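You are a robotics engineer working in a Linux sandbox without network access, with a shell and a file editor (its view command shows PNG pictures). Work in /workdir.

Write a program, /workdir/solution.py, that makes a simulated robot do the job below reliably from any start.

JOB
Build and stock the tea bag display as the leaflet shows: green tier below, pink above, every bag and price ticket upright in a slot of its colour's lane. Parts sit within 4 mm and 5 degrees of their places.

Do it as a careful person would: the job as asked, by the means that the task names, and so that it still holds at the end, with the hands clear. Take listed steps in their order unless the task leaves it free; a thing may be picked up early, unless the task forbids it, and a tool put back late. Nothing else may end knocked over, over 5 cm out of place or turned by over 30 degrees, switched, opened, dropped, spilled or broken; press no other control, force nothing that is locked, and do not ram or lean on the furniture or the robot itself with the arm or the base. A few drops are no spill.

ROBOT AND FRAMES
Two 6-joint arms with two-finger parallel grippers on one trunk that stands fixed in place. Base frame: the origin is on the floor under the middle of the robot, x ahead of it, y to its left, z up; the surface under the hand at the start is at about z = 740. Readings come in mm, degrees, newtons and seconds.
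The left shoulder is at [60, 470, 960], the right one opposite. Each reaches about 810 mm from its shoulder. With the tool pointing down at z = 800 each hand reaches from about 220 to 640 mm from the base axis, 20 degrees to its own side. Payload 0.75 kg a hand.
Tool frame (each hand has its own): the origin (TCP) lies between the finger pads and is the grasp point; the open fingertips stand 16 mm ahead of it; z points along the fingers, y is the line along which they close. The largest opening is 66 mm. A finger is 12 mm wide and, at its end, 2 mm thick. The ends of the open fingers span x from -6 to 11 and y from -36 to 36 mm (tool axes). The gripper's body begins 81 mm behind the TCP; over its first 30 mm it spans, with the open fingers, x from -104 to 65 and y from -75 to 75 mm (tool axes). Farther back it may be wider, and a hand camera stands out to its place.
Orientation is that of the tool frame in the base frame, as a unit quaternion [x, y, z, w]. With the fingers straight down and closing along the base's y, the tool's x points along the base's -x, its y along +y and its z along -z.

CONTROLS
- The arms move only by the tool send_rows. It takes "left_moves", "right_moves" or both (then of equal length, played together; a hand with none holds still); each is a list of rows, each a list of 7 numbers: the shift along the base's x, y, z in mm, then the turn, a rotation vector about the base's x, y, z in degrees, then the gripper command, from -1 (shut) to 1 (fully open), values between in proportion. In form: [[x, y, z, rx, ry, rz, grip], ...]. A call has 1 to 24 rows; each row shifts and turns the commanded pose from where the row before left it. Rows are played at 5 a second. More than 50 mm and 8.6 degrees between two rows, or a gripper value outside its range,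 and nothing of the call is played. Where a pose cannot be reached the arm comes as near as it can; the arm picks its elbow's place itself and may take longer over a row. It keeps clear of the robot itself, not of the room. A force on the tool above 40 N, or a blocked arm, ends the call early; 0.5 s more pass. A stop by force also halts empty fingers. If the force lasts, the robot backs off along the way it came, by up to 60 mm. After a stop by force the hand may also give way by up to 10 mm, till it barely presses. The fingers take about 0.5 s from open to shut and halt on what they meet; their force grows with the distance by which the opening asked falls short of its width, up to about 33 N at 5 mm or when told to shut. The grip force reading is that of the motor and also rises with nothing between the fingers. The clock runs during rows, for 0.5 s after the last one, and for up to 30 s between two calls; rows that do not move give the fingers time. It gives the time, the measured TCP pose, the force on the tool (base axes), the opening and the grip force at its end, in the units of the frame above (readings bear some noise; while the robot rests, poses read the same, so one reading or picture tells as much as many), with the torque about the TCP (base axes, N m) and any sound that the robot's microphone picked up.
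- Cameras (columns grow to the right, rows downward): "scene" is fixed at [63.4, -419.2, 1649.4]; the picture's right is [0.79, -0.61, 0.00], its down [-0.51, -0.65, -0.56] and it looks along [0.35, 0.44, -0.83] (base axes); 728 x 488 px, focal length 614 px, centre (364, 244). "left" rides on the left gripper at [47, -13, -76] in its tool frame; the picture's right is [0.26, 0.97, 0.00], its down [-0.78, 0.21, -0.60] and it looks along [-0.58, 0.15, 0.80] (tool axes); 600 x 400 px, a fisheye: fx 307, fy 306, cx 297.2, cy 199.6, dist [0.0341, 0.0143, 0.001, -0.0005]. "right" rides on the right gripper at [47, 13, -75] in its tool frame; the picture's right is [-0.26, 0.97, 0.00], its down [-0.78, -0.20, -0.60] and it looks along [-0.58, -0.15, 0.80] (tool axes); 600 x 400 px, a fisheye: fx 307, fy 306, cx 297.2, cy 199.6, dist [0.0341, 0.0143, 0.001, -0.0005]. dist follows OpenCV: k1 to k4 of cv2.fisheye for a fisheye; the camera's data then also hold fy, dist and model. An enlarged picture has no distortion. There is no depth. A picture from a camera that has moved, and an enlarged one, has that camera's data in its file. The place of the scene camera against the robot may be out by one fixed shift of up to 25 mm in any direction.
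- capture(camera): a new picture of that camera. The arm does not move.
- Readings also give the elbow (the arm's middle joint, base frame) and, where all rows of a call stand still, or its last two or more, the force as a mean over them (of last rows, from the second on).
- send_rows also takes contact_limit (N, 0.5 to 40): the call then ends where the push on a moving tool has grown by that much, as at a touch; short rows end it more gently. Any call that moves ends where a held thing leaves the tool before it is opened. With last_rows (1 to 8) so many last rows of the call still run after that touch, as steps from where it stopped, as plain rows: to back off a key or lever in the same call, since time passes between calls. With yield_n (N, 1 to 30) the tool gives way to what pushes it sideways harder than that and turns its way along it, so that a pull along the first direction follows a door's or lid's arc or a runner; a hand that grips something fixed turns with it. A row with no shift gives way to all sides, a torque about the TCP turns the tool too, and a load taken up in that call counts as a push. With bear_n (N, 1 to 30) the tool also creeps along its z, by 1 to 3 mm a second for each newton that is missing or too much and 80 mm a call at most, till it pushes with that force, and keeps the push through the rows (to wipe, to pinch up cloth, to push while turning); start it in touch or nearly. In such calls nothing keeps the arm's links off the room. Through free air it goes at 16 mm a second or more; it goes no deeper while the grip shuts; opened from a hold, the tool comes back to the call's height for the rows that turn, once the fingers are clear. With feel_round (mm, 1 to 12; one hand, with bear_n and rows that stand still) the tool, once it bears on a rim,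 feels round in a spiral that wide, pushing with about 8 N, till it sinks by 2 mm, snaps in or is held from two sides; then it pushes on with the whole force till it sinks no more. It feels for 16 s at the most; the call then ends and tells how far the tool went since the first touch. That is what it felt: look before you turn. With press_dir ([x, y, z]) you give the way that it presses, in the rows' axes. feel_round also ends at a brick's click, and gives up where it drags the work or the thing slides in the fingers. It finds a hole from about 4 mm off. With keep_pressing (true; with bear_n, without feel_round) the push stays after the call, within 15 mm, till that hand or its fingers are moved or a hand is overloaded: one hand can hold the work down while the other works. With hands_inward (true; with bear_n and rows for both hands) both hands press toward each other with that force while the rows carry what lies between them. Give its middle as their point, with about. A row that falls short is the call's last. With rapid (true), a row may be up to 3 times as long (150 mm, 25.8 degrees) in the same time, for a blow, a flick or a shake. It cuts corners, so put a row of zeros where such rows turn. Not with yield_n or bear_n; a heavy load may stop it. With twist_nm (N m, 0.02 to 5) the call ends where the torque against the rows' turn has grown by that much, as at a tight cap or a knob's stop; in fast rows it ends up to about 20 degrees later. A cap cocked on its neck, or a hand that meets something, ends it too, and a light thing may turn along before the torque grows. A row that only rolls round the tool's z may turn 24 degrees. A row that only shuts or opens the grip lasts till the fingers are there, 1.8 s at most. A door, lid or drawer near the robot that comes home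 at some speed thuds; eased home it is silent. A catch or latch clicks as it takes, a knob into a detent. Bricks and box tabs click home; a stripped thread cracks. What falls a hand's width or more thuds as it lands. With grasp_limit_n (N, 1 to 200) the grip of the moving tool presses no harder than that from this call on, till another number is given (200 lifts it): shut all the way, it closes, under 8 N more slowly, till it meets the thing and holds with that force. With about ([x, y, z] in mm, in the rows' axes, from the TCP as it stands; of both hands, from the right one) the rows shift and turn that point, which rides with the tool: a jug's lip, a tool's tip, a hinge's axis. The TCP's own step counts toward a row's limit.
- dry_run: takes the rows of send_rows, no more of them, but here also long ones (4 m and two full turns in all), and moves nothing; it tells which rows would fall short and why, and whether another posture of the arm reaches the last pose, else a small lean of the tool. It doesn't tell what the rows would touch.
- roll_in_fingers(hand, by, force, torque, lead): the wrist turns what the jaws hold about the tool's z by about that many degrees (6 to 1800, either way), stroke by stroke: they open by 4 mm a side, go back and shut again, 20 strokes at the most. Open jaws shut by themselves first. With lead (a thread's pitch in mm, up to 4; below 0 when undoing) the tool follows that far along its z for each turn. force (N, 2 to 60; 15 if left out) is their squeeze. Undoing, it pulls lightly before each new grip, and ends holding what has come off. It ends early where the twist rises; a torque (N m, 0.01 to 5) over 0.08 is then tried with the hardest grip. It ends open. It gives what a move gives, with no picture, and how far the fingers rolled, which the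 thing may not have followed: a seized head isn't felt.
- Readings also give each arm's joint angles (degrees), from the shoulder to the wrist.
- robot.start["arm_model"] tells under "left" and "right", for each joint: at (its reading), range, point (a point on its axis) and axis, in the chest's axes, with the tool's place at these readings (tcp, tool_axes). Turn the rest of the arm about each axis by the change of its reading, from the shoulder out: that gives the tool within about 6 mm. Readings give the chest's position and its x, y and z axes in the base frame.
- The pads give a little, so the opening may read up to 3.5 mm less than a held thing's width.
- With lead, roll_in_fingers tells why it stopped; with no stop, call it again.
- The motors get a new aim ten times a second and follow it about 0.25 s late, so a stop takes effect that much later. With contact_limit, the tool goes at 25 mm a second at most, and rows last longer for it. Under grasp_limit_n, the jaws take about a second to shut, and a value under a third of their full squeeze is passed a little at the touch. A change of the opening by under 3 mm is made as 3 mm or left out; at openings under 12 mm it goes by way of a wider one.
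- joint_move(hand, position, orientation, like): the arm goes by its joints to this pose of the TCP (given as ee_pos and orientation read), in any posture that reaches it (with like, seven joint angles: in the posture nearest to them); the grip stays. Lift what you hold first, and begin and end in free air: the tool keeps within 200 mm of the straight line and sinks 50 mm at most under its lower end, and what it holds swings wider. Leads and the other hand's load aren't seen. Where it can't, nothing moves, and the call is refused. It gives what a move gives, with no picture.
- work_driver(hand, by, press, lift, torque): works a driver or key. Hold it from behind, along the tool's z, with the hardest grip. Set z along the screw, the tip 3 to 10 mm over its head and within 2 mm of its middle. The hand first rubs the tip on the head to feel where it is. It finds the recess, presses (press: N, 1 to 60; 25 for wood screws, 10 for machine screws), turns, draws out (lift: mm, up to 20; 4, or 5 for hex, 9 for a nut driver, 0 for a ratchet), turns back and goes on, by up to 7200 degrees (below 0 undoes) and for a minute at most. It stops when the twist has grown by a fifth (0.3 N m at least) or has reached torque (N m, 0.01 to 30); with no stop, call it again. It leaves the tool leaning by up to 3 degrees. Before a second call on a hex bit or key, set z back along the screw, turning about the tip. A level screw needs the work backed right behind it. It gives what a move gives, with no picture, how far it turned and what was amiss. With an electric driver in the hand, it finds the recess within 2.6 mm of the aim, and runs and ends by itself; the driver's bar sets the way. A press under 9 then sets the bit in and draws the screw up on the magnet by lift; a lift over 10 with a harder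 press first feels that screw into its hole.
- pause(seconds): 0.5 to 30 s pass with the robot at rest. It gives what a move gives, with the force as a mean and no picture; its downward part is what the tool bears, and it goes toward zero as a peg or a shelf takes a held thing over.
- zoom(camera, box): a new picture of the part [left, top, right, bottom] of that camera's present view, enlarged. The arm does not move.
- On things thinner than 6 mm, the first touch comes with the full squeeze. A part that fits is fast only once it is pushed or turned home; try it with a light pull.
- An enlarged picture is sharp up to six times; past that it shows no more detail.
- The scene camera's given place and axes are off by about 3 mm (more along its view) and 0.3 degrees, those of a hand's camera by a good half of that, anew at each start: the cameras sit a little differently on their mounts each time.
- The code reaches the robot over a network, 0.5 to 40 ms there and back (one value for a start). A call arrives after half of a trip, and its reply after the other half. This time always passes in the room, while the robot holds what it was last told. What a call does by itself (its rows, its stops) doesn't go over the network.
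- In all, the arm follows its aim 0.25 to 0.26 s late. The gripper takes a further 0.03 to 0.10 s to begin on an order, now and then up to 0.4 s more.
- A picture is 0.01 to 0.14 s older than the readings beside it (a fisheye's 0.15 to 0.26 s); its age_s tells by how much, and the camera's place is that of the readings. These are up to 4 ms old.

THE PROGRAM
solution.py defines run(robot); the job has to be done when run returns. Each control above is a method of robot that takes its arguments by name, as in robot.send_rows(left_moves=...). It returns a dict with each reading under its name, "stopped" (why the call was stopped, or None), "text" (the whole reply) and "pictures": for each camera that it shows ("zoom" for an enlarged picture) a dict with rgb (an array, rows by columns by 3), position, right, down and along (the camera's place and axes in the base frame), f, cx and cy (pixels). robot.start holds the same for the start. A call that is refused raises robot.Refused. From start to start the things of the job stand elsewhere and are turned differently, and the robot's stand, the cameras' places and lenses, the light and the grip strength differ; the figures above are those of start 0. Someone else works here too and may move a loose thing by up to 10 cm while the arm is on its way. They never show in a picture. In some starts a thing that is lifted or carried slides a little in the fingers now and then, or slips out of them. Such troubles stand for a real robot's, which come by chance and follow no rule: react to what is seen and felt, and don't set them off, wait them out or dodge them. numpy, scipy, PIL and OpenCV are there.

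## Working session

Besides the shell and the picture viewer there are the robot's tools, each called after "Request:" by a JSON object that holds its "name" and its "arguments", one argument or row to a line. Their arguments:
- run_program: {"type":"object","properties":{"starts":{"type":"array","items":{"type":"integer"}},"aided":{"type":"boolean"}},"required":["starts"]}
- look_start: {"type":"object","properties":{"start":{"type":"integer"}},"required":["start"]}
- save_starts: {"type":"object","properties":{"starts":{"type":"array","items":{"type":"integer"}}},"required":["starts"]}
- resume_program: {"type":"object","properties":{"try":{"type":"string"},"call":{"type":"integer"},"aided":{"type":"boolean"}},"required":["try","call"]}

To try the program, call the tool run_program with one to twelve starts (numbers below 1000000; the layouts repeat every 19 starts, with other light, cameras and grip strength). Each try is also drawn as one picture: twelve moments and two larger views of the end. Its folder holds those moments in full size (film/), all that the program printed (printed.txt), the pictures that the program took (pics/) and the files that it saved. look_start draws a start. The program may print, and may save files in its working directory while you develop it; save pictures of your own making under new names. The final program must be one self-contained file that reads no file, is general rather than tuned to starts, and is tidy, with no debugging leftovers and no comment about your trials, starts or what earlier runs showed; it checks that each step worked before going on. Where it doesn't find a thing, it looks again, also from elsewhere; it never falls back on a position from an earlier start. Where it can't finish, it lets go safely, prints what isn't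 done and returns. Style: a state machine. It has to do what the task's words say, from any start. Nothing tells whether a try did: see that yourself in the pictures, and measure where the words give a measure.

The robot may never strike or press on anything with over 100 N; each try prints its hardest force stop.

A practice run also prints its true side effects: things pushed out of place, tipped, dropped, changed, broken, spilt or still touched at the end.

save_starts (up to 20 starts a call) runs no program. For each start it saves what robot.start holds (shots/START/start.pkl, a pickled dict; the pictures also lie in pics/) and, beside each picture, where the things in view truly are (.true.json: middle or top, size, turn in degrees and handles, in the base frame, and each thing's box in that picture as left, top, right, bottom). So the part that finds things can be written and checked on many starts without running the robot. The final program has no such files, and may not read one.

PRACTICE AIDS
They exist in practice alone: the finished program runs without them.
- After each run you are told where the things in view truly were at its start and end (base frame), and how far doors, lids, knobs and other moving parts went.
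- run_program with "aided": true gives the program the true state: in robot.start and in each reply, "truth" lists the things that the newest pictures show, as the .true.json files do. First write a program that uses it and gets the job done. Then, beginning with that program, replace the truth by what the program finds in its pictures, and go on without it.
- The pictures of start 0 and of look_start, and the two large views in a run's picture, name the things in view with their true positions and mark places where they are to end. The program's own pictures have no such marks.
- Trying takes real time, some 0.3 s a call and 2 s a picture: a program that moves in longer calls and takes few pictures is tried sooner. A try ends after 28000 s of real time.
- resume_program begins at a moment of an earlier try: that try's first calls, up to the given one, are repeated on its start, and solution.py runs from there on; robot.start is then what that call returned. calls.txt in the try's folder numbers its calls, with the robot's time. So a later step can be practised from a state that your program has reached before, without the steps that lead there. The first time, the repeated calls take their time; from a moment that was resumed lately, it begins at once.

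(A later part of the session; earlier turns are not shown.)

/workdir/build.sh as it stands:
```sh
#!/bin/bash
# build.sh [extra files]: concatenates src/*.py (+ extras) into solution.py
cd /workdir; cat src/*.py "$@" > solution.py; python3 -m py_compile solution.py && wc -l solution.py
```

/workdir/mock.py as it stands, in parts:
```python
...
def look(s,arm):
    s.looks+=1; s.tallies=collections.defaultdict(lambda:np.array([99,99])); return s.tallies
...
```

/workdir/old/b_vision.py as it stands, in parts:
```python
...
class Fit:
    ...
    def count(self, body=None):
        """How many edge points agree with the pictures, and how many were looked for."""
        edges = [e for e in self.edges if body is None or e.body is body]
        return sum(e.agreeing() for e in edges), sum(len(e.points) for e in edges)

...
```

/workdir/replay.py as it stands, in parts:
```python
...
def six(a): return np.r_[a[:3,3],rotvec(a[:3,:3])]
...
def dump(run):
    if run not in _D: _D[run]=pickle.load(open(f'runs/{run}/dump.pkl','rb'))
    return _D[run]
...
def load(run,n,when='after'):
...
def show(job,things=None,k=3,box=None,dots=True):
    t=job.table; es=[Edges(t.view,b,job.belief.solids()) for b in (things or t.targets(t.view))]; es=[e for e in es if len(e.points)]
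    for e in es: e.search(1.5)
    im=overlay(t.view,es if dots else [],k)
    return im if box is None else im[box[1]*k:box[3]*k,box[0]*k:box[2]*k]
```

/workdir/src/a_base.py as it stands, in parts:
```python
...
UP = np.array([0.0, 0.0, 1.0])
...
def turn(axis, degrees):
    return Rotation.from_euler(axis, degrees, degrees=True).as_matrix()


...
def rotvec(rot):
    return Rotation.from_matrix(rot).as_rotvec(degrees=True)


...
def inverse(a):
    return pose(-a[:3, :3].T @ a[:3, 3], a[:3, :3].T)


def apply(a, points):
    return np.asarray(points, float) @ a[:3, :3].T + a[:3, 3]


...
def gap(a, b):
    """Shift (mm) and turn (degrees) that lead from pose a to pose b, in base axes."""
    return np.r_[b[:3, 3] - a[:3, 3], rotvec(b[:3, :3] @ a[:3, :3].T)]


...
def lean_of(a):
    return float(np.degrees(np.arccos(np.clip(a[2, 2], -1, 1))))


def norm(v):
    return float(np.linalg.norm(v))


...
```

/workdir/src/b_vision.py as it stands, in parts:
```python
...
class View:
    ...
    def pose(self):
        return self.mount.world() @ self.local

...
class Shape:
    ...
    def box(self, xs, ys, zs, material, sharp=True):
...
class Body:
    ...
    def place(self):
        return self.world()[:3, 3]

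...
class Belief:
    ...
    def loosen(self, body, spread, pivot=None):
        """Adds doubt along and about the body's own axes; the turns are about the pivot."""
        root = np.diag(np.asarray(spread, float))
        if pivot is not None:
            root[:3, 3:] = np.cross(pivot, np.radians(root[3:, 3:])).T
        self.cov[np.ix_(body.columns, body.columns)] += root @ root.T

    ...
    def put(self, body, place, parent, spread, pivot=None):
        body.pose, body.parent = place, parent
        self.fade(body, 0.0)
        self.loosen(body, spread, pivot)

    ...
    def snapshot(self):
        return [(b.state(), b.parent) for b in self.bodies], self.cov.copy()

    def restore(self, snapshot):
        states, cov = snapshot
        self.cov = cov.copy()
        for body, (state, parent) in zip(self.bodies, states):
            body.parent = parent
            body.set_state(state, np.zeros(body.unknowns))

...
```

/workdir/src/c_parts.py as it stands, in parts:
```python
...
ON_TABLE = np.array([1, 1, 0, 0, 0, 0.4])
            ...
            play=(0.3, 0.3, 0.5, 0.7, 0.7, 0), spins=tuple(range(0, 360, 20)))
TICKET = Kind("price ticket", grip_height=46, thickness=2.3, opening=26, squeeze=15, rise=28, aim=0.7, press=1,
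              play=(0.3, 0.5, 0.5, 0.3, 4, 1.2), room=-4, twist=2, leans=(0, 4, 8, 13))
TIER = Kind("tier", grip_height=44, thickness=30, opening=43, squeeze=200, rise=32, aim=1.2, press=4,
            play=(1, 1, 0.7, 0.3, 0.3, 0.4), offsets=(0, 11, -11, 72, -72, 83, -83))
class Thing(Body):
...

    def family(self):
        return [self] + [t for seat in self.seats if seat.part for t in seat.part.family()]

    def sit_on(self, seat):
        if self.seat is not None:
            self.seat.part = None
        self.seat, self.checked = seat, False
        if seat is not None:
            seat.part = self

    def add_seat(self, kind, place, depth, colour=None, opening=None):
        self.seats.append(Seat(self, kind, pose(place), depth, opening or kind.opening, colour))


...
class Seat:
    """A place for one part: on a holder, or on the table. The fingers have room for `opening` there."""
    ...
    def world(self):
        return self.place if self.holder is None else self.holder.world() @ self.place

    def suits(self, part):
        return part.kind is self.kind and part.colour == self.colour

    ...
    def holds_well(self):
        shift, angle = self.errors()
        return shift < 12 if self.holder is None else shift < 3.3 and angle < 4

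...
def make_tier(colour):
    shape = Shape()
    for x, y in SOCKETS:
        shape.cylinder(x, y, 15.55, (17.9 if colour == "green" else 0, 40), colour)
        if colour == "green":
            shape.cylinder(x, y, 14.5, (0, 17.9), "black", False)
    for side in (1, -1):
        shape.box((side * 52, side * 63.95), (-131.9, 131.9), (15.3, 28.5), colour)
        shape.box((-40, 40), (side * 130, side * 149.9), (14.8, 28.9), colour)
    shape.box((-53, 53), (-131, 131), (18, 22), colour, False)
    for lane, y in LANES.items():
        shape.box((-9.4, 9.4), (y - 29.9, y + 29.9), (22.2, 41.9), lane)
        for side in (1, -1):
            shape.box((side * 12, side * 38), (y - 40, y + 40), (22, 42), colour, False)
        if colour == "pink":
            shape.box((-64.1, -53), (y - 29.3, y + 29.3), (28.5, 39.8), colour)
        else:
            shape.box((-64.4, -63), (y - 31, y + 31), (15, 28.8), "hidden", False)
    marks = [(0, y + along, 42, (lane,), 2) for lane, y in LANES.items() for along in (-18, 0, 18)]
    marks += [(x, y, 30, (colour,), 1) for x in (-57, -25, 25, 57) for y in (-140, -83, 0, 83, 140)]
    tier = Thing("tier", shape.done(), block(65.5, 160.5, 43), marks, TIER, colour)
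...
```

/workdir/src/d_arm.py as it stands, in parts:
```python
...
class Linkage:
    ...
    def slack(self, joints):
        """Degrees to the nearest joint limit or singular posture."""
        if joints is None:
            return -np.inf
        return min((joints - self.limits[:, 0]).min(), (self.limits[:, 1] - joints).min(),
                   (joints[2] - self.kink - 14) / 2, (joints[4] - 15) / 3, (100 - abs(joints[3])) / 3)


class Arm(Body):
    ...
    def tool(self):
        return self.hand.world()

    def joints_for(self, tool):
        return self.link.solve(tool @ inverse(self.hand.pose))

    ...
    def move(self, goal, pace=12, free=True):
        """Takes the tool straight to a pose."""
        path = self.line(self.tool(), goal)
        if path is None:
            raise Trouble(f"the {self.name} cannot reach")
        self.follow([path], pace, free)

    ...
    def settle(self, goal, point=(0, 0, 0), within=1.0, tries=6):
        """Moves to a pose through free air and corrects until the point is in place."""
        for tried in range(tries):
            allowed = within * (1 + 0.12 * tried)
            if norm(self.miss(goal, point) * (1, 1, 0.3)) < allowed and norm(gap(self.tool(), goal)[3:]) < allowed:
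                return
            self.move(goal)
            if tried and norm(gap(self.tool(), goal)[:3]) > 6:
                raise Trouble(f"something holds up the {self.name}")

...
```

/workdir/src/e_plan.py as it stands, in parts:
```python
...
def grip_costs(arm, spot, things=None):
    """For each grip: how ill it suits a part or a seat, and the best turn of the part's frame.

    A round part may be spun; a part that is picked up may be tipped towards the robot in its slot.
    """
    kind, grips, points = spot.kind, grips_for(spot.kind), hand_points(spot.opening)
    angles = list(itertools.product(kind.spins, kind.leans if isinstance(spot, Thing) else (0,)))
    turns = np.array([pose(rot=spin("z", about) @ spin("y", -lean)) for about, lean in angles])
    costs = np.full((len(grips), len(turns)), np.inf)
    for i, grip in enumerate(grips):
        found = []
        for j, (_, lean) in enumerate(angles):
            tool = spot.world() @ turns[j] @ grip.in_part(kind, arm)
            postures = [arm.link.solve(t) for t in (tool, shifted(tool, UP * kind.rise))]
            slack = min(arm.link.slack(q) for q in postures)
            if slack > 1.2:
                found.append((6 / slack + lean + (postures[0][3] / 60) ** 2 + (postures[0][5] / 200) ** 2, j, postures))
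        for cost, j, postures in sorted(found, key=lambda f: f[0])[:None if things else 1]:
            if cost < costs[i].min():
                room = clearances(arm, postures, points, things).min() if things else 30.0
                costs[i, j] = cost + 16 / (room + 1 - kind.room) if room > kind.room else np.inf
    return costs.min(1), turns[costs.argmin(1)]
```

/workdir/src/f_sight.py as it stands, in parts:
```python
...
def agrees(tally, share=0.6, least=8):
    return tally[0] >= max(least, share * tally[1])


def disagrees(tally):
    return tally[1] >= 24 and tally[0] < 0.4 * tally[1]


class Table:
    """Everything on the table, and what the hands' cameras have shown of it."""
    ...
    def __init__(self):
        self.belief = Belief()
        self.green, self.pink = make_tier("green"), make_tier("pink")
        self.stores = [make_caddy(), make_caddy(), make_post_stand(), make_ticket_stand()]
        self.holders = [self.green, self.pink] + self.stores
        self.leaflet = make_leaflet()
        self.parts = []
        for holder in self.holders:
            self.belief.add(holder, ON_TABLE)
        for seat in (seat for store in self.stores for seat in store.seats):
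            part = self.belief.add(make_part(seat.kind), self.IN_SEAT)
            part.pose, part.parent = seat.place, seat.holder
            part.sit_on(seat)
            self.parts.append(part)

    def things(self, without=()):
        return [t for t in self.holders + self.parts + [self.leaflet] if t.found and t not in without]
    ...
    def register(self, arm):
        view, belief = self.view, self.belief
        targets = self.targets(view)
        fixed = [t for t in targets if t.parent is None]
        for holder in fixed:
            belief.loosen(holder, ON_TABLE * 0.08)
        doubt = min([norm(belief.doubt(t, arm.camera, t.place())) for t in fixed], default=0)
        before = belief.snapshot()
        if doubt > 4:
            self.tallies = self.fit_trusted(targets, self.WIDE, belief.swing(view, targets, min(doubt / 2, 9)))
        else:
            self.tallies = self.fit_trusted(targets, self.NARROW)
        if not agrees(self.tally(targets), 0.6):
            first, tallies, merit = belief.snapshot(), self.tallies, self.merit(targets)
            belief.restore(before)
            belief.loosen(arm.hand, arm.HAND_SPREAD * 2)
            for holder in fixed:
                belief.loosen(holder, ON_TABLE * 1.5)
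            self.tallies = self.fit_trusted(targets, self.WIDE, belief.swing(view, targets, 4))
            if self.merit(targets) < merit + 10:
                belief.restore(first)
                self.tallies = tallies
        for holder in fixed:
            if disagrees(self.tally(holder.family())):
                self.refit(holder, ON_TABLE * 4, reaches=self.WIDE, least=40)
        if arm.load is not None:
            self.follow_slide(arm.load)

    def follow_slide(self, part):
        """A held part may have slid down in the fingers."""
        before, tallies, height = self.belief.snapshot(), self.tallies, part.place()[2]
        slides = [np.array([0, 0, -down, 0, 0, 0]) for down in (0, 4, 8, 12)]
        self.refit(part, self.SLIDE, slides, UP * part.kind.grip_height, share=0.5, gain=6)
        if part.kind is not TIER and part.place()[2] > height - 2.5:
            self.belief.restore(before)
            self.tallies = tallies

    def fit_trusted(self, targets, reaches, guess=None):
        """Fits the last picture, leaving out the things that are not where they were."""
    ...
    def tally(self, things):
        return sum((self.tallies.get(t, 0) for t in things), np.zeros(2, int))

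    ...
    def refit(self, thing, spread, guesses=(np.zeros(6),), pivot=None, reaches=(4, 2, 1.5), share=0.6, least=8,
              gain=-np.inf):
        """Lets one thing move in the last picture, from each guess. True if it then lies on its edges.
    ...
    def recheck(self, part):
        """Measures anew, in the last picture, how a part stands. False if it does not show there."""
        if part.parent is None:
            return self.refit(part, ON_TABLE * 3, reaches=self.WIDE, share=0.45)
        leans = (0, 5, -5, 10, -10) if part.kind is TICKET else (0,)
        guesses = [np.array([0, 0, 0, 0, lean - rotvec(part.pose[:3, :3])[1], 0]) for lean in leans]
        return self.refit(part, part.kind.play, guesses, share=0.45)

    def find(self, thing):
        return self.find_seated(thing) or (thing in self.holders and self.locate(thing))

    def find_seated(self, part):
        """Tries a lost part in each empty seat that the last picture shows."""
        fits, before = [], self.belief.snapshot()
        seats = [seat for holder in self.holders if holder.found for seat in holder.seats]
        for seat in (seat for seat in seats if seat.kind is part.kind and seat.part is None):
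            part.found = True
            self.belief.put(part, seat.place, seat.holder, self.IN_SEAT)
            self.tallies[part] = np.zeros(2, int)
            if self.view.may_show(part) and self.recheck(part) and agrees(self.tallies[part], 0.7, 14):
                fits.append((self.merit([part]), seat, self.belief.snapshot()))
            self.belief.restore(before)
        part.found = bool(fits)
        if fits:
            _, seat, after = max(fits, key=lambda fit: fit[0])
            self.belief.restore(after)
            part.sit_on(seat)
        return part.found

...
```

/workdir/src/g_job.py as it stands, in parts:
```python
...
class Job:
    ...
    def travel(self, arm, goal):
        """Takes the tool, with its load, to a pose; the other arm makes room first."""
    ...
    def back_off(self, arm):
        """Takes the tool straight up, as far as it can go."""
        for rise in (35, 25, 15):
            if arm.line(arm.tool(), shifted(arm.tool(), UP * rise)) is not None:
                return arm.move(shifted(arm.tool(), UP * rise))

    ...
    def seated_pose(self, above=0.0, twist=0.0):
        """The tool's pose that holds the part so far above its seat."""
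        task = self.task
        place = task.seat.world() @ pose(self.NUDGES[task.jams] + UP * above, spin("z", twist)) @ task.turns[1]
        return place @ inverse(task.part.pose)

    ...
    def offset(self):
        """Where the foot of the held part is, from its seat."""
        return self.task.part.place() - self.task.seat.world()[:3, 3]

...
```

```bash
cd /workdir && grep -n "look 6[3-8] " runs/019_start30/log.txt | cut -c1-200; grep -n "green tier\[" runs/019_start{28,35,15,37}/log.txt | cut -c1-220 | head -20; cat > t_tmp.py <<'E'
from replay import *
ims=[]
for run,n in(('019_start33',82),('019_start32',66)):
  for w in('before','after'):
    job,arm,part=load(run,n,w); ims.append(cv2.resize(show(job,None,2),None,fx=.7,fy=.7,interpolation=cv2.INTER_AREA)); print(six(job.table.green.world()))
cv2.imwrite('/tmp/m.png',np.vstack([np.hstack(ims[:2]),np.hstack(ims[2:])])[...,::-1])
E
./py t_tmp.py
```

```text
331:   look 63 c321 0.4s hand [-0.5 -0.3  0.1 -0.3 -0.1 -0.1] all [276 384] part [227 305] seat [ 0.3  0.6 -0.   0.   0.   0.2] 
342:   look 64 c331 0.8s hand [-1.9 -0.1  0.5 -0.3 -0.  -0.2] all [277 399] BAD caddy[12 25] red tea bag[14 30] post[ 0 25]
346:   look 65 c335 0.9s hand [-0.  -0.  -0.  -0.2  0.  -0. ] all [ 83 431] part [ 63 320] seat [504.5  10.3 740.    0.    0.   -0.1] BAD green tier[ 20 101] pink tier[ 63 320]
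352:   look 66 c341 0.3s hand [-0.  -0.1 -0.4 -0.1  0.1 -0.1] all [315 400] BAD caddy[16 28] red tea bag[12 30] post[ 1 24]
356:   look 67 c345 0.6s hand [ 1.7  0.1 -0.  -0.2 -0.5  0.2] all [290 467] part [239 357] seat [533.9  67.4 740.    0.    0.    0.5] BAD green tier[45 79] post[ 0 16]
362:   look 68 c349 1.0s hand [-0.   0.  -0.1 -0.3 -0.1 -0. ] all [224 471] part [191 323] inhand [ 0.1 -0.6  0.5  0.1 -0.  -0.1] sd [0.2 0.3 0.3] BAD green tier[ 33 101] pink tier[191 323] post[ 0 16
runs/019_start28/log.txt:38:   look 11 c44 0.3s hand [ 0.1  0.2  0.2  0.1 -0.1 -0.1] all [216 307] part [205 283] inhand [ 0.  -0.1  1.   0.1  0.1 -0.1] sd [0.2 0.5 0.5] BAD green tier[11 23]
runs/019_start28/log.txt:106:   look 22 c114 0.6s hand [-0.1 -0.6  0.  -0.3 -0.1 -0.1] all [237 353] part [197 271] inhand [-0.1 -0.4  0.9  0.3 -0.1 -0.1] sd [0.2 0.4 0.4] BAD green tier[40 82]
runs/019_start28/log.txt:113:   look 23 c119 0.3s hand [-0.7 -0.2  0.  -0.2 -0.  -0. ] all [307 490] part [243 316] seat [1.7 0.4 0.  0.  0.  0.1] BAD green tier[ 64 163]
runs/019_start28/log.txt:311:   look 56 c305 0.1s hand [-0.  -0.8  0.6 -0.3  0.1  0.1] all [197 228] part [33 36] seat [-0.2 -0.2 -0.1  0.1 -0.1  0. ] BAD green tier[12 26]
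runs/019_start28/log.txt:317:   look 57 c309 0.2s hand [ 0.1 -0.2  0.2 -0.1  0.   0.1] all [217 240] part [27 29] inhand [ 0.   0.1 -0.4 -0.1  0.  -0. ] sd [0.5 0.4 0.5] BAD green tier[13 25]
runs/019_start28/log.txt:405:   look 73 c394 0.4s hand [ 0.  -0.   0.  -0.2 -0.  -0. ] all [193 299] part [192 281] inhand [ 0.1 -0.2 -0.9 -0.3  0.1 -0.1] sd [0.1 0.2 0.3] BAD green tier[ 1 14]
runs/019_start35/log.txt:42:   look 14 c55 0.1s hand [-2.1  0.5  0.7  0.2 -0.3  0.1] all [258 338] part [248 319] seat [364.2   3.5 740.    0.    0.    3.7] BAD green tier[10 19]
runs/019_start35/log.txt:77:   look 20 c89 0.8s hand [-0.   0.  -0.  -0.  -0.   0.1] all [242 392] part [216 298] inhand [-0.  -0.7 -0.8  0.2  0.  -0.1] sd [0.2 0.5 0.5] BAD green tier[26 94]
runs/019_start35/log.txt:84:   look 21 c94 0.6s hand [-0.3  0.2  0.3  0.1 -0.   0. ] all [289 475] part [258 297] seat [ 0.7 -0.3  0.   0.   0.  -0.2] BAD green tier[ 31 178]
runs/019_start35/log.txt:339:   look 65 c338 0.3s hand [ 0.  -0.  -0.1  0.   0.  -0.1] all [213 316] part [210 295] inhand [ 0.1 -1.7  1.1  0.2  0.4 -0. ] sd [0.1 0.2 0.3] BAD green tier[ 3 21]
runs/019_start15/log.txt:32:   look 10 c41 0.1s hand [ 2.5 -1.2 -0.4  0.1 -0.1  0.1] all [233 351] part [221 310] seat [ 360.2 -105.2  740.     0.     0.     2.4] BAD green tier[12 25] caddy[ 0 16]
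runs/019_start15/log.txt:39:   look 11 c46 0.2s hand [-1.  -0.4  0.1 -0.1  0.1 -0.1] all [191 300] part [183 279] inhand [-0.1 -1.3  2.  -0.7 -0.1 -0.1] sd [0.3 0.5 0.5] BAD green tier[ 8 19]
runs/019_start15/log.txt:49:   look 13 c58 0.4s hand [ 0.8 -0.7  0.1 -0.1 -0.2 -0. ] all [124 208] part [124 208] inhand [ 0.  -0.4 -0.8 -0.1 -0.  -0. ] sd [0.3 0.5 0.5] BAD green tier[124 208]
runs/019_start15/log.txt:53:   look 14 c61 0.4s hand [ 0.  -0.  -0.  -0.1 -0.1  0. ] all [123 218] part [123 213] inhand [ 0.  -0.4 -0.8 -0.   0.  -0. ] sd [0.2 0.5 0.5] BAD green tier[123 213]
runs/019_start15/log.txt:86:   look 20 c91 0.5s hand [ 0.  -0.  -0.  -0.1 -0.1 -0.1] all [257 361] part [229 279] inhand [ 0.1 -0.2  0.4  0.1  0.2 -0.1] sd [0.2 0.4 0.4] BAD green tier[28 82]
runs/019_start15/log.txt:93:   look 21 c96 0.3s hand [-0.2  0.1  0.  -0.1 -0.1 -0.1] all [330 506] part [287 321] seat [ 0.4 -0.3 -0.   0.   0.   0.2] BAD green tier[ 38 144] caddy[ 5 41]
runs/019_start15/log.txt:145:   look 31 c142 0.2s hand [-0.2 -0.3 -0.2  0.1 -0.1  0.2] all [234 294] part [16 26] inhand [-0.  -0.8  2.3  0.  -0.  -0. ] sd [0.5 0.9 0.4] BAD green tier[18 39]
runs/019_start15/log.txt:161:   look 34 c158 0.2s hand [ 0.8 -1.2  0.1 -0.3  0.4 -0.2] all [314 429] part [24 36] seat [-0.4  0.   0.  -0.  -0.1  0. ] BAD green tier[52 90] yellow tea bag[11 27]
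runs/019_start15/log.txt:168:   look 35 c163 0.4s hand [ 0.  -0.2 -0.2 -0.   0.1 -0.1] all [330 473] part [18 24] inhand [-0.1  0.8  0.5  0.2 -0.   0. ] sd [0.5 0.9 0.5] BAD green tier[51 88] yellow tea bag[11 48] red te
runs/019_start15/log.txt:186:   look 38 c180 0.1s hand [ 0.  -0.8 -0.2 -0.3  0.1 -0.2] all [386 435] part [30 36] seat [ 0.6  0.1  0.  -0.   0.2  0. ] BAD green tier[34 60]
[408.7   21.93 740.     0.     0.    -0.52]
[401.35  20.87 740.     0.     0.    -0.81]
[379.03   0.04 740.     0.     0.    -0.14]
[371.19   1.97 740.     0.     0.     0.16]
```

View /tmp/m.png

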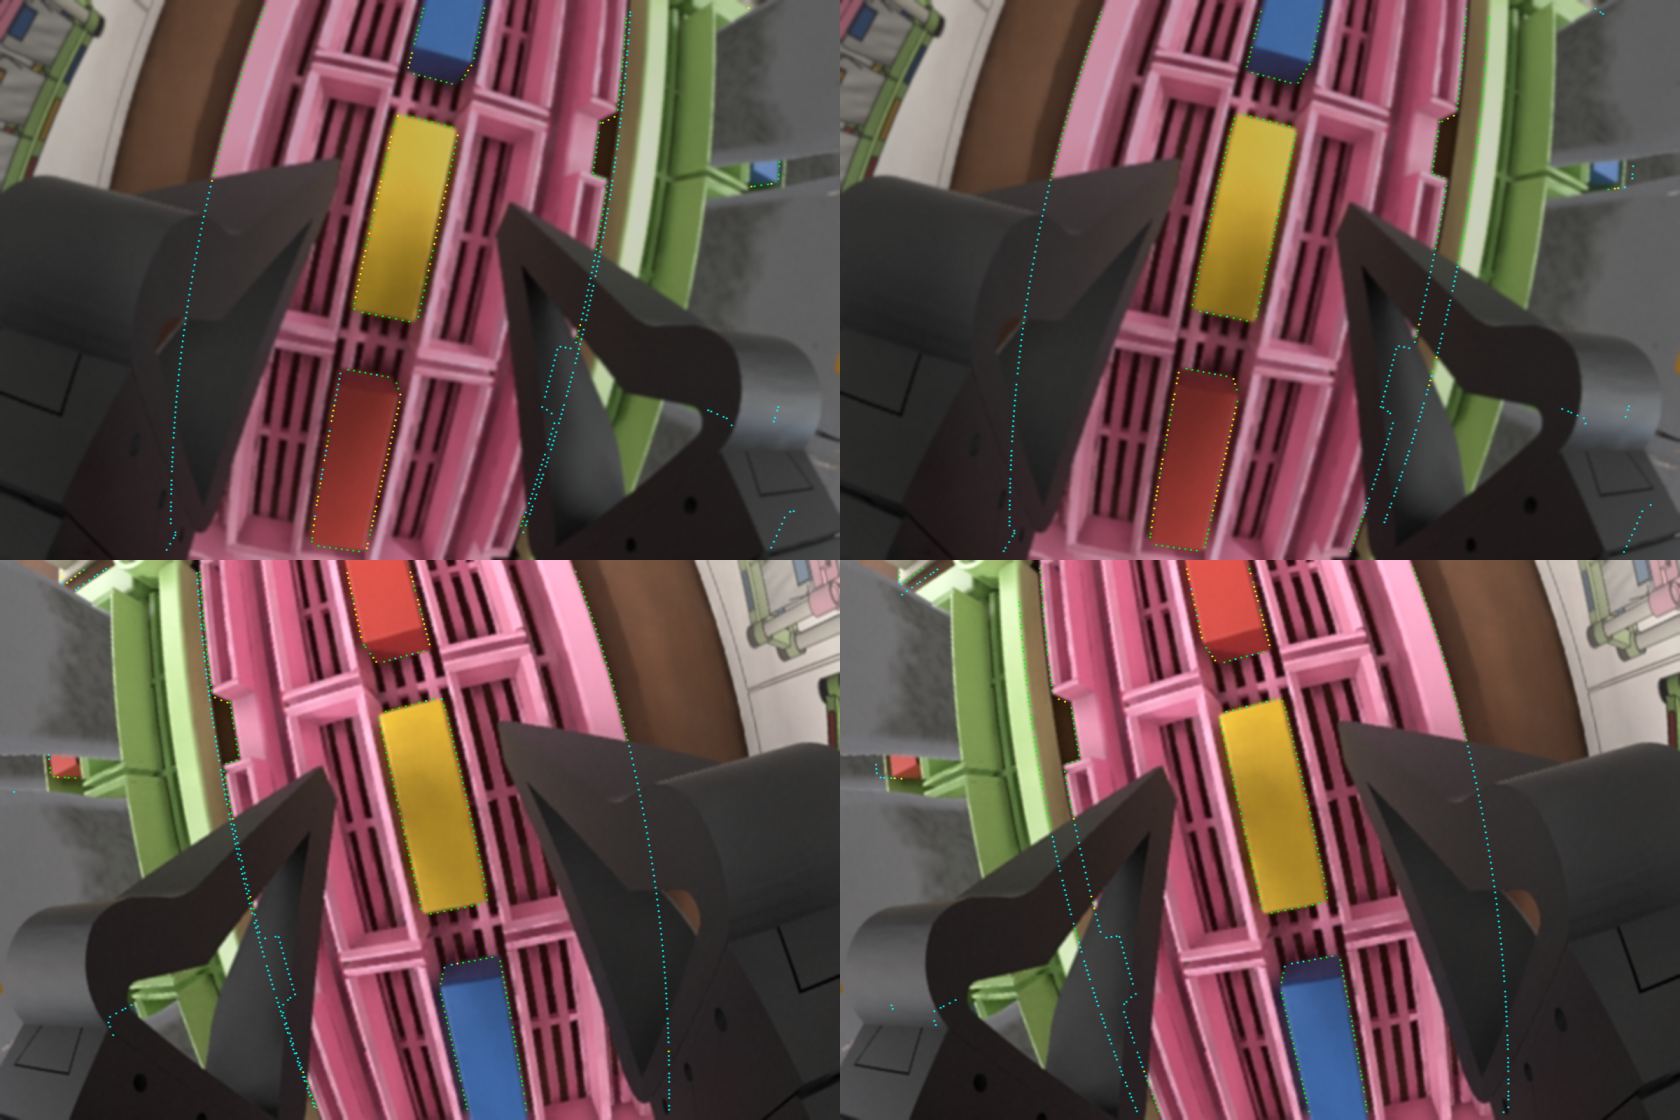

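```bash
cd /workdir && cp -r src old/src_ctx5 && python3 - <<'E'
import re
def sub(f,a,b):
    s=open(f).read(); assert s.count(a)==1,(f,a,s.count(a)); open(f,'w').write(s.replace(a,b))
c='src/c_parts.py'
sub(c,'''    shape.box((-53, 53), (-131, 131), (18, 22), colour, False)
''','''    shape.box((-53, 53), (-131, 131), (18, 22), colour, False)
    if colour == "green":  # its back takes on the colour of what lies behind it
        shape.box((63, 64.4), (-132, 132), (15, 28.3), "hidden", False)
''')
sub(c,'thickness=2.3, opening=26','thickness=2.3, opening=34')
sub(c,'''    def family(self):''','''    def stance(self):
        """The pose in which it is picked up: where they have room, the fingers set it upright in its slot."""
        if self.seat is None or self.kind is not TICKET or self.opening < self.kind.opening:
            return self.world()
        lean, pivot = rotvec((inverse(self.seat.world()) @ self.world())[:3, :3])[1], UP * self.seat.depth / 2
        return self.world() @ pose(pivot, turn("y", -lean)) @ pose(-pivot)

    def family(self):''')
sub(c,'''    def suits(self, part):''','''    stance = world

    def suits(self, part):''')
e='src/e_plan.py'
sub(e,'tool = spot.world() @ turns[j]','tool = spot.stance() @ turns[j]')
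d='src/d_arm.py'
sub(d,'''        for tried in range(tries):
            allowed''','''        short = np.zeros(3)
        for tried in range(tries):
            allowed''')
sub(d,'''            if tried and norm(gap(self.tool(), goal)[:3]) > 6:
''','''            before, short = short, gap(self.tool(), goal)[:3]
            if tried > 1 and min(norm(before), norm(short)) > 6 and before @ short > 0:
''')
f='src/f_sight.py'
sub(f,'''        for holder in fixed:
            if disagrees(self.tally(holder.family())):
                self.refit(holder, ON_TABLE * 4, reaches=self.WIDE, least=40)
''','')
sub(f,'''        return self.refit(part, part.kind.play, guesses, share=0.45)
''','''        self.refit(part, part.kind.play, guesses, share=0.45)
        if not agrees(self.tally([part]), 0.7):
            self.try_riding_high(part)
        return agrees(self.tally([part]), 0.45)

    def try_riding_high(self, part):
        """A part may have caught on the rim of its seat, at one end or both."""
        depth, half = part.seat.depth, part.hull.high[1]
        askew = min(np.degrees(depth / 2 / half), 6)
        guesses = [np.array([0, 0, depth * up, askew * side, 0, 0]) for up, side in ((0.5, 1), (0.5, -1), (0.5, 0), (1, 0))]
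        self.refit(part, (0.5, 1.5, depth / 2, askew, 0.5, 0.5), guesses, share=0.7, least=20, gain=12)
''')
sub(f,'''            self.belief.put(part, seat.place, seat.holder, self.IN_SEAT)
            self.tallies[part] = np.zeros(2, int)
''','''            part.sit_on(seat)
            self.belief.put(part, seat.place, seat.holder, self.IN_SEAT)
            self.tallies[part] = np.zeros(2, int)
''')
sub(f,'''            self.belief.restore(before)
        part.found = bool(fits)
''','''            self.belief.restore(before)
            part.sit_on(None)
        part.found = bool(fits)
''')
E
grep -n "find_seated" -A22 src/f_sight.py | sed -n 4,30p
```

```text
151-        """Tries a lost part in each empty seat that the last picture shows."""
152-        fits, before = [], self.belief.snapshot()
153-        seats = [seat for holder in self.holders if holder.found for seat in holder.seats]
154-        for seat in (seat for seat in seats if seat.kind is part.kind and seat.part is None):
155-            part.found = True
156-            part.sit_on(seat)
157-            self.belief.put(part, seat.place, seat.holder, self.IN_SEAT)
158-            self.tallies[part] = np.zeros(2, int)
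159-            if self.view.may_show(part) and self.recheck(part) and agrees(self.tallies[part], 0.7, 14):
160-                fits.append((self.merit([part]), seat, self.belief.snapshot()))
161-            self.belief.restore(before)
162-            part.sit_on(None)
163-        part.found = bool(fits)
164-        if fits:
165-            _, seat, after = max(fits, key=lambda fit: fit[0])
166-            self.belief.restore(after)
167-            part.sit_on(seat)
168-        return part.found
169-
170-    def locate(self, holder):
171-        """Searches the last picture for a holder that stands on the table."""
172-        view, family = self.view, holder.family()
```

```bash
cd /workdir && cat > ed.py <<'E'
def sub(f,a,b):
    f=f'src/{f}.py'; s=open(f).read(); assert s.count(a)==1,(f,a,s.count(a)); open(f,'w').write(s.replace(a,b))
E
python3 - <<'E'
from ed import sub
c='c_parts'
sub(c,'''    def add_seat(self, kind, place, depth, colour=None, opening=None):
        self.seats.append(Seat(self, kind, pose(place), depth, opening or kind.opening, colour))
''','''    def add_seat(self, kind, place, depth, colour=None, opening=None, play=None):
        self.seats.append(Seat(self, kind, pose(place), depth, opening or kind.opening, colour, play or kind.play))
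''')
sub(c,'''    colour: str = None
    part: Thing = None
''','''    colour: str = None
    play: tuple = None
    part: Thing = None
''')
sub(c,'stand.add_seat(TICKET, (x, 0, 6), 12)','stand.add_seat(TICKET, (x, 0, 6), 12, play=(3, 2, 0.5, 0.3, 5, 3))')
f='f_sight'
sub(f,'self.refit(part, part.kind.play, guesses, share=0.45)','self.refit(part, part.seat.play, guesses, share=0.45)')
g='g_job'
sub(g,'''    cost: float
    jams: int = 0
''','''    cost: float
    origin: Seat
    jams: int = 0
    setbacks: int = 0
''')
sub(g,'(ends[0][1][i], ends[1][1][i]), total[i]))','(ends[0][1][i], ends[1][1][i]), total[i], part.seat))')
sub(g,'    HOVER = 15.0\n','    HOVERS = (15, 11, 8)\n')
sub(g,'''            return np.isfinite(cost), task.seat is not seat, seat.place[0, 3], task.grip.tilt > 34, task.arm in self.away, cost
''','''            upright = lean_of(task.turns[0]) < 1
            return (np.isfinite(cost), task.seat is not seat, seat.place[0, 3], upright, task.grip.tilt > 34,
                    task.arm in self.away, cost)
''')
sub(g,'return task.part.world() @ task.turns[0]','return task.part.stance() @ task.turns[0]')
sub(g,'''    def approach(self):''','''    def hover_pose(self):
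        """The tool's pose that holds the part clear above its seat, as high as the arm reaches."""
        arm, depth = self.task.arm, self.task.seat.depth
        poses = [self.seated_pose(depth + hover) for hover in self.HOVERS]
        return next((p for p in poses if arm.link.slack(arm.joints_for(p)) > 0.9), poses[-1])

    def approach(self):''')
sub(g,'self.travel(self.task.arm, self.seated_pose(self.task.seat.depth + self.HOVER))','self.travel(self.task.arm, self.hover_pose())')
sub(g,'self.seated_pose(seat.depth + self.HOVER / 3)','self.seated_pose(seat.depth + 5)')
sub(g,'task.arm.move(self.seated_pose(task.seat.depth + self.HOVER))','task.arm.move(self.hover_pose())')
sub(g,'''        if self.offset()[2] > (0.62 * seat.depth or 10):
            return self.unjam
''','''        if part.kind is TIER and seat.depth:
            self.belief.loosen(part, self.PUSHED, UP * part.kind.grip_height)
            self.table.look(arm)
        feet = [(0, side * part.hull.high[1] * 0.9, 0) for side in (1, -1)]
        if apply(inverse(seat.world()) @ part.world(), feet)[:, 2].max() > (0.62 * seat.depth or 12):
            return self.unjam
''')
sub(g,'self.belief.loosen(task.part, (0, 1, 1, 1.5, 0, 0), UP','self.belief.loosen(task.part, self.PUSHED, UP')
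sub(g,'    PATIENCE = 12\n','    PUSHED = (0, 1, 1, 1.5, 0, 0)\n    PATIENCE = 12\n')
sub(g,'''        self.back_off(task.arm)
        return self.carry if self.task and task is not self.waiting else self.choose
''','''        self.back_off(task.arm)
        if self.task is None or task is self.waiting:
            return self.choose
        task.setbacks, task.jams = task.setbacks + 1 + (task.jams > 0), 0
        if task.setbacks > 1 and task.origin is not None:
            return self.turn_back
        return self.carry

    def turn_back(self):
        """Returns the part to where it came from, to look things over and grip it anew."""
        task = self.task
        task.seat, task.origin, task.turns = task.origin, None, task.turns[:1] * 2
        self.inspected.clear()
        return self.carry
''')
E
grep -n "def choose_swap" -A24 src/g_job.py >/dev/null; cat mock.py | head -60
```

```text
"""planner-only test: perfect robot, perfect sight"""
from dev import *
import time,traceback
exec(src())
class Bot:
    Refused=Exception
    def __init__(s,st):
        s.start=st; s.p={h:pose(st[h+'_ee_pos'],Rotation.from_quat(st[h+'_orientation']).as_matrix()) for h in HANDS}; s.o={h:66 for h in HANDS}; s.calls=0; s.rows=0
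    def rep(s):
        s.calls+=1; r={'stopped':None}
        for h in HANDS: r[h+'_ee_pos']=s.p[h][:3,3]; r[h+'_orientation']=Rotation.from_matrix(s.p[h][:3,:3]).as_quat(); r[h+'_opening']=s.o[h]; r[h+'_ft_force']=np.zeros(3)
        return r
    def joint_move(s,hand,position,orientation,like): s.p[hand]=pose(position,Rotation.from_quat(orientation).as_matrix()); return s.rep()
    def send_rows(s,**k):
        for h in HANDS:
            rows=k.get(h+'_moves',[]); assert len(rows)<=24; s.rows+=len(rows)
            for r in rows:
                assert norm(r[:3])<=50 and norm(r[3:6])<=8.6; s.p[h]=moved(s.p[h],np.array(r[:6])); s.o[h]=max((r[6]+1)*33,0) if r[6]>-1 else s.job.task.part.kind.thickness
        return s.rep()
Arm._lag=lambda s,q,sd:np.zeros(6)
def look(s,arm):
    s.looks+=1; s.tallies=collections.defaultdict(lambda:np.array([99,99])); return s.tallies
Table.look=look; Table.looks=0; Table.refit=lambda *a,**k:True; Table.recheck=lambda *a,**k:True
def setup(n,seed=0):
    st=pickle.load(open(f'shots/{n}/start.pkl','rb')); T=json.load(open(f'shots/{n}/pics/000_scene.true.json'))['things']; rng=np.random.default_rng(n+seed)
    bot=Bot(st); job=bot.job=Job(bot); t=job.table
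    fp=lambda x:flat_pose(*x['centre'][:2],740,x['yaw']+90)
    t.green.pose,t.pink.pose=fp(T[0]),fp(T[1])
    for cad,bags in zip(t.stores,(T[2:8],T[8:14])):
        c=np.mean([b['centre'] for b in bags],0); cad.pose=flat_pose(c[0],c[1],740,bags[0]['yaw']+90)
        for seat,b in zip(cad.seats,sorted(bags,key=lambda b:b['centre'][0])): seat.part.colour=b['name'].split('-')[0]
    a,b=np.array(T[14]['centre']),np.array(T[15]['centre']); u=unit(b-a); c=(a+b)/2+np.cross(u,UP)*24
    t.stores[2].pose=flat_pose(c[0],c[1],740,np.degrees(np.arctan2(u[1],u[0])))
    t.stores[3].pose=flat_pose(rng.choice([340,600,600])+T[0]['centre'][0]-535,t.stores[0].place()[1]+135,740,rng.uniform(-35,35))
    for seat,c in zip(t.stores[3].seats,('blue','red','yellow')): seat.part.colour=c
    for x in t.holders+t.parts: x.found=True
    Table.find=lambda s,h:True
    return bot,job
if __name__=='__main__':
  for n in map(int,sys.argv[1:]):
    bot,job=setup(n); t0=time.time(); log=[]; state=job.survey
    try:
        while state:
            if state==job.approach:
                k=job.task; log.append(f"{k.arm.side[0].upper()}{(k.part.colour or 'p')[0]}{'' if k.seat.suits(k.part) else '*'}:{k.grip.tilt}{'' if k.grip.camera_above else 'v'}{'o%d'%k.grip.offset if k.grip.offset else ''}{'L%.0f'%lean_of(k.turns[0]) if lean_of(k.turns[0])>1 else ''}({k.cost:.0f})")
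            last=state; state=state()
    except Trouble as e: log.append(f'!!! {last.__name__} {e}')
    except Exception: traceback.print_exc()
    print(n,len(log),f'{time.time()-t0:.0f}s calls {bot.calls} rows {bot.rows}',job.front.place[:2,3].round(),' '.join(l for l in log if '!' in l or 'L' in l[1:] or '*' in l or float(l[l.index('(')+1:-1])>14),flush=True)
```

```bash
cd /workdir && cat >> replay.py <<'E'
def seated(job,arm,part):
    t=job.table
    for p in t.parts+t.holders:
        p.seat=None
        for s in p.seats: s.part=None
    for p in t.parts+t.holders:
        if isinstance(p.parent,Thing): p.sit_on(min((s for s in p.parent.seats if s.kind is p.kind),key=lambda s:norm(s.place[:3,3]-p.pose[:3,3])))
    arm.load=part if part is not None and part.parent is arm.hand else None
def runs(args): return sum((sorted(os.path.basename(p) for p in glob.glob(f'runs/{a}*')) for a in args),[])
E
cat > t_high.py <<'E'
from replay import *
cnt=collections.Counter(); _h=Table.try_riding_high
def h(s,p):
    a=p.world(); t0=s.tally([p]); _h(s,p); cnt['tried']+=1
    if norm(gap(a,p.world()))>.01: print(run,n,L['state'],p,t0,s.tally([p]),six(inverse(p.seat.world())@p.world()).round(1),p.seat.holds_well(),flush=True)
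Table.try_riding_high=h
for run in runs(sys.argv[1:]):
    for n,L in enumerate(dump(run)['looks']):
        if L['state'] not in('verify','approach'): continue
        job,arm,part=load(run,n,'before'); seated(job,arm,part)
        if part.seat is None: continue
        job.table.register(arm); ok=job.table.recheck(part); cnt['all']+=1
        if not ok: print(run,n,L['state'],part,'FAIL',job.table.tally([part]))
        if part.kind is TICKET and L['state']=='approach': print('   ticket',run,n,job.table.tally([part]),six(inverse(part.seat.world())@part.world()).round(1))
print(cnt)
E
(./py t_high.py 019_start2 019_start15 018_start1 > o1.txt 2>&1 &) ; ./py t_high.py 019_start3 > o2.txt 2>&1; sleep 45; cat o1.txt o2.txt | cut -c1-150
```

```text
   ticket 019_start22 103 [29 29] [ 0.2  0.3 -0.   0.  -0.  -0.4]
   ticket 019_start22 107 [32 33] [-1.7 -0.  -0.  -0.   2.4 -0.2]
   ticket 019_start22 111 [36 38] [ -0.1   0.7   0.1   0.  -11.5  -0.2]
019_start23 87 verify yellow tea bag [35 51] [44 51] [ 1.8  0.7  3.7 -0.7 -0.9  0.5] False
   ticket 019_start23 92 [31 31] [ 0.2  1.6 -0.  -0.  -0.1 -2.1]
   ticket 019_start23 96 [33 34] [-3.3  0.5 -0.  -0.   4.4 -0.8]
   ticket 019_start23 100 [34 36] [-2.6 -0.1 -0.   0.  -7.  -0.4]
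019_start28 43 verify yellow tea bag [26 43] [32 42] [ 1.3 -0.4  6.3 -0.1 -0.5 -0.1] False
   ticket 018_start10 92 [31 31] [ 0.3  0.6 -0.  -0.   0.6 -1.3]
018_start10 96 verify blue price ticket FAIL [ 0 31]
   ticket 018_start10 97 [48 48] [-0.3 -0.2  0.  -0.   0.3 -0.7]
   ticket 018_start10 101 [31 31] [ 0.2 -1.  -0.   0.1 -0.4 -0.6]
018_start11 25 verify yellow tea bag [23 36] [33 37] [ 1.1 -0.3  5.4 -1.2  0.  -0.2] False
   ticket 018_start11 89 [32 34] [-2.6  0.5 -0.  -0.   4.1  0.4]
   ticket 018_start11 93 [28 28] [-2.7  0.4 -0.  -0.  -6.3 -0.1]
018_start11 97 verify blue price ticket FAIL [ 0 29]
   ticket 018_start11 98 [33 34] [-3.7 -1.2 -0.1  0.  -0.9  0.7]
018_start11 102 verify yellow price ticket FAIL [ 0 30]
018_start14 30 verify yellow tea bag [26 41] [30 35] [ 1.9  0.4  2.9 -0.4  0.2 -0.5] False
018_start14 34 verify blue tea bag [23 34] [29 34] [-1.9  0.1  2.8  0.3  0.   0.5] False
018_start14 46 verify yellow tea bag [26 51] [42 51] [ 3.2 -0.4 11.7 -2.7 -0.4  0.7] False
   ticket 018_start14 97 [31 31] [-3.6 -0.2 -0.   0.   4.4  0. ]
   ticket 018_start14 101 [31 31] [-2.  -0.  -0.   0.  -0.3  0. ]
Counter({'all': 258, 'tried': 12})
019_start30 42 verify yellow tea bag [31 51] [42 46] [ 1.8 -0.1  2.7 -0.7 -0.8 -0. ] True
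019_start30 74 verify pink tier [216 309] [230 298] [ 0.2  1.1  3.5  3.2  0.2 -0.1] False
019_start30 83 verify red tea bag [17 33] [29 33] [0.3 0.1 0.2 5.8 0.4 0.2] False
   ticket 019_start30 100 [32 34] [-2.5  0.1 -0.  -0.   3.3  0.1]
   ticket 019_start30 104 [36 38] [-2.9 -0.1 -0.  -0.  -9.1 -0.5]
019_start30 108 approach yellow price ticket FAIL [ 0 33]
   ticket 019_start30 108 [ 0 33] [-0.1 -0.1 -0.   0.  -0.1  0. ]
   ticket 019_start30 113 [18 33] [-2.9  1.   0.   0.  -6.2 -0.4]
019_start30 114 approach yellow price ticket FAIL [ 2 33]
   ticket 019_start30 114 [ 2 33] [-0.2  0.2  0.1 -0.  -9.6 -0.1]
   ticket 019_start30 116 [17 32] [-0.4 -1.8  0.   0.1 -9.6 -0.6]
   ticket 019_start30 118 [15 30] [-0.2  0.   0.1  0.  -9.5 -0.6]
   ticket 019_start30 119 [14 30] [-0.1 -0.2  0.   0.  -9.2 -0.4]
   ticket 019_start30 120 [16 29] [-0.2  1.4  0.  -0.  -9.  -0.6]
   ticket 019_start30 121 [15 29] [-0.2  1.   0.  -0.  -9.2 -0.7]
   ticket 019_start30 122 [18 31] [-0.2  1.6  0.  -0.1 -8.9 -0.5]
   ticket 019_start30 123 [15 29] [-0.2  1.7  0.  -0.1 -8.5 -0.5]
019_start31 46 verify yellow tea bag [27 48] [44 50] [ 3.1 -0.3  7.3  0.8 -0.7 -0. ] False
   ticket 019_start31 94 [31 31] [ 0.4  0.9 -0.  -0.  -0.3 -0.5]
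   ticket 019_start31 98 [30 33] [ 0.3 -0.1 -0.   0.  -0.2 -0.3]
   ticket 019_start31 102 [32 33] [-0.1  0.4 -0.1 -0.  -0.5  0.1]
019_start32 41 verify yellow tea bag [30 51] [41 51] [ 2.8  0.9  9.5  0.4 -0.8 -0.3] False
   ticket 019_start32 99 [34 34] [-2.8  0.4 -0.1 -0.   3.5  0.1]
   ticket 019_start32 103 [31 31] [ 0.7  0.2 -0.1  0.  -1.  -0.1]
   ticket 019_start32 107 [31 33] [-2.2  0.5 -0.  -0.   2.6 -0.2]
   ticket 019_start33 115 [28 30] [ 0.5 -0.1 -0.   0.   1.9  0.1]
   ticket 019_start33 116 [32 32] [ 0.4  0.2 -0.1 -0.   1.1  0.2]
   ticket 019_start33 120 [23 35] [-2.  -0.5 -0.   0.  -7.6 -0.2]
   ticket 019_start33 124 [28 31] [ 0.3  0.8 -0.  -0.   9.3 -0.1]
019_start36 41 verify yellow tea bag [33 50] [46 51] [ 2.4  0.7  7.5  0.  -0.7  0.1] False
019_start36 84 verify red tea bag [34 50] [40 50] [ 0.4  0.7  3.2  0.1  0.1 -0.4] False
   ticket 019_start36 105 [30 32] [-0.3 -0.1 -0.1  0.  -0.  -0. ]
   ticket 019_start36 109 [32 32] [ 0.1 -0.  -0.1  0.  -0.2  0. ]
   ticket 019_start36 114 [28 32] [-2.5  0.6 -0.1 -0.   4.5  0.8]
Counter({'all': 253, 'tried': 18})
```

```bash
cd /workdir && cat > t_tmp.py <<'E'
from replay import *
ims=[]
for run,n in(('019_start32',41),('019_start31',46),('018_start14',46),('019_start28',43)):
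    job,arm,part=load(run,n,'after'); ims.append(show(job,[part],4,(230,60,400,260)))
cv2.imwrite('/tmp/m.png',cv2.resize(np.hstack(ims),None,fx=.6,fy=.6,interpolation=cv2.INTER_AREA)[...,::-1])
E
./py t_tmp.py
```

```text
(no output)
```

View /tmp/m.png

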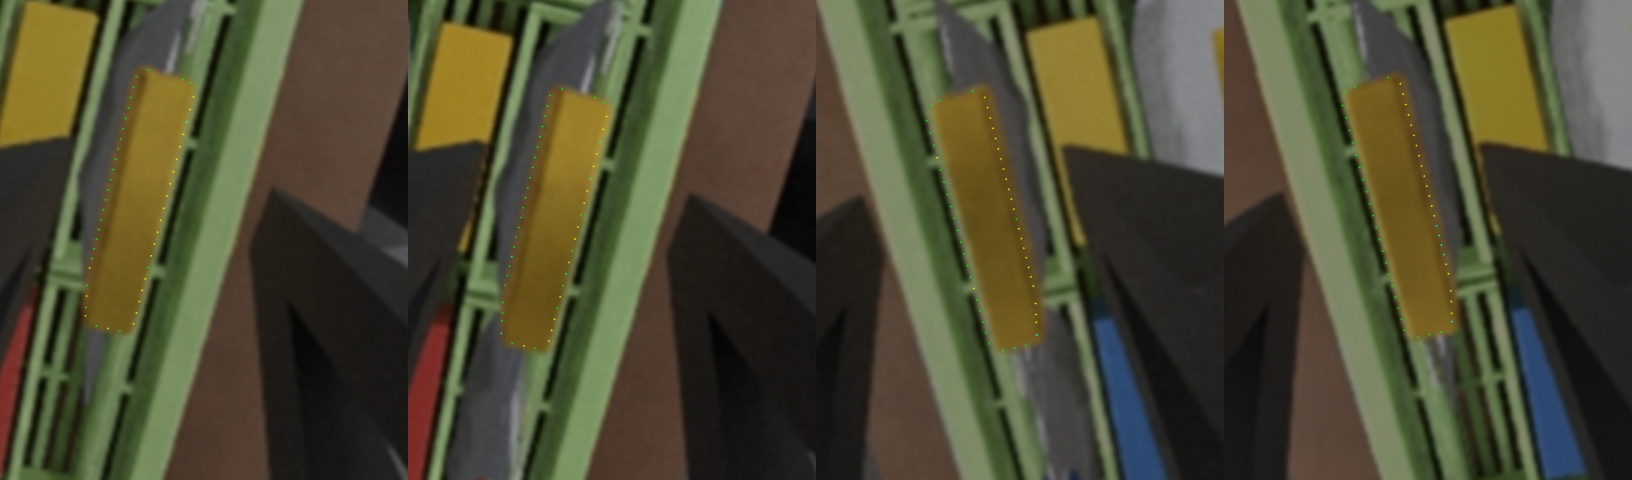

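```bash
cd /workdir && python3 - <<'E'
from ed import sub
f='f_sight'
s=open('src/f_sight.py').read()
a=s.index('    def try_riding_high'); b=s.index('    def find(self')
s=s[:a]+'''    def try_riding_high(self, part):
        """A part may have caught on the rim of its seat, at one end or at both."""
        before, tallies, depth = self.belief.snapshot(), self.tallies, part.seat.depth
        askew = min(np.degrees(depth / 2 / part.hull.high[1]), 6)
        guesses = [np.array([0, 0, depth * up, askew * side, 0, 0]) for up, side in ((0.5, 1), (0.5, -1), (1, 0))]
        self.refit(part, (0.5, 1.5, depth / 2, askew, 0.5, 0.5), guesses, share=0.7, least=20, gain=12)
        off = gap(part.seat.place, part.pose)
        if abs(off[3]) < 0.6 * askew and off[2] < 0.8 * depth:
            self.belief.restore(before)
            self.tallies = tallies

'''+s[b:]
open('src/f_sight.py','w').write(s)
sub('c_parts','play=(3, 2, 0.5, 0.3, 5, 3)','play=(2.5, 2, 0.5, 0.3, 5, 3)')
E
sed -i "s/        if part.kind is TICKET and L\['state'\]=='approach'.*//" t_high.py
(./py t_high.py 019_start2 019_start15 018_start1 > o1.txt 2>&1 &) ; ./py t_high.py 019_start3 > o2.txt 2>&1; sleep 25; cat o1.txt o2.txt | cut -c1-150; ./build.sh dbg.py; timeout 400 ./py mock.py 3 10 11 2>&1 | cut -c1-300
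```

```text
018_start10 96 verify blue price ticket FAIL [ 0 31]
018_start11 97 verify blue price ticket FAIL [ 0 29]
018_start11 102 verify yellow price ticket FAIL [ 0 30]
Counter({'all': 258, 'tried': 12})
019_start30 74 verify pink tier [216 309] [230 298] [ 0.2  1.1  3.5  3.2  0.2 -0.1] False
019_start30 83 verify red tea bag [17 33] [29 33] [0.3 0.1 0.2 5.8 0.4 0.2] False
019_start30 108 approach yellow price ticket FAIL [ 0 33]
019_start30 114 approach yellow price ticket FAIL [ 2 33]
Counter({'all': 253, 'tried': 17})
1952 solution.py
3 23 32s calls 412 rows 3590 [409. -26.] Ly:15L13(20)
10 24 32s calls 426 rows 3697 [424. -35.] Rg:28vo-72(26) Ly*:0L13(22) Lr:8L4(11)
11 22 37s calls 386 rows 3341 [360.  13.] 
```

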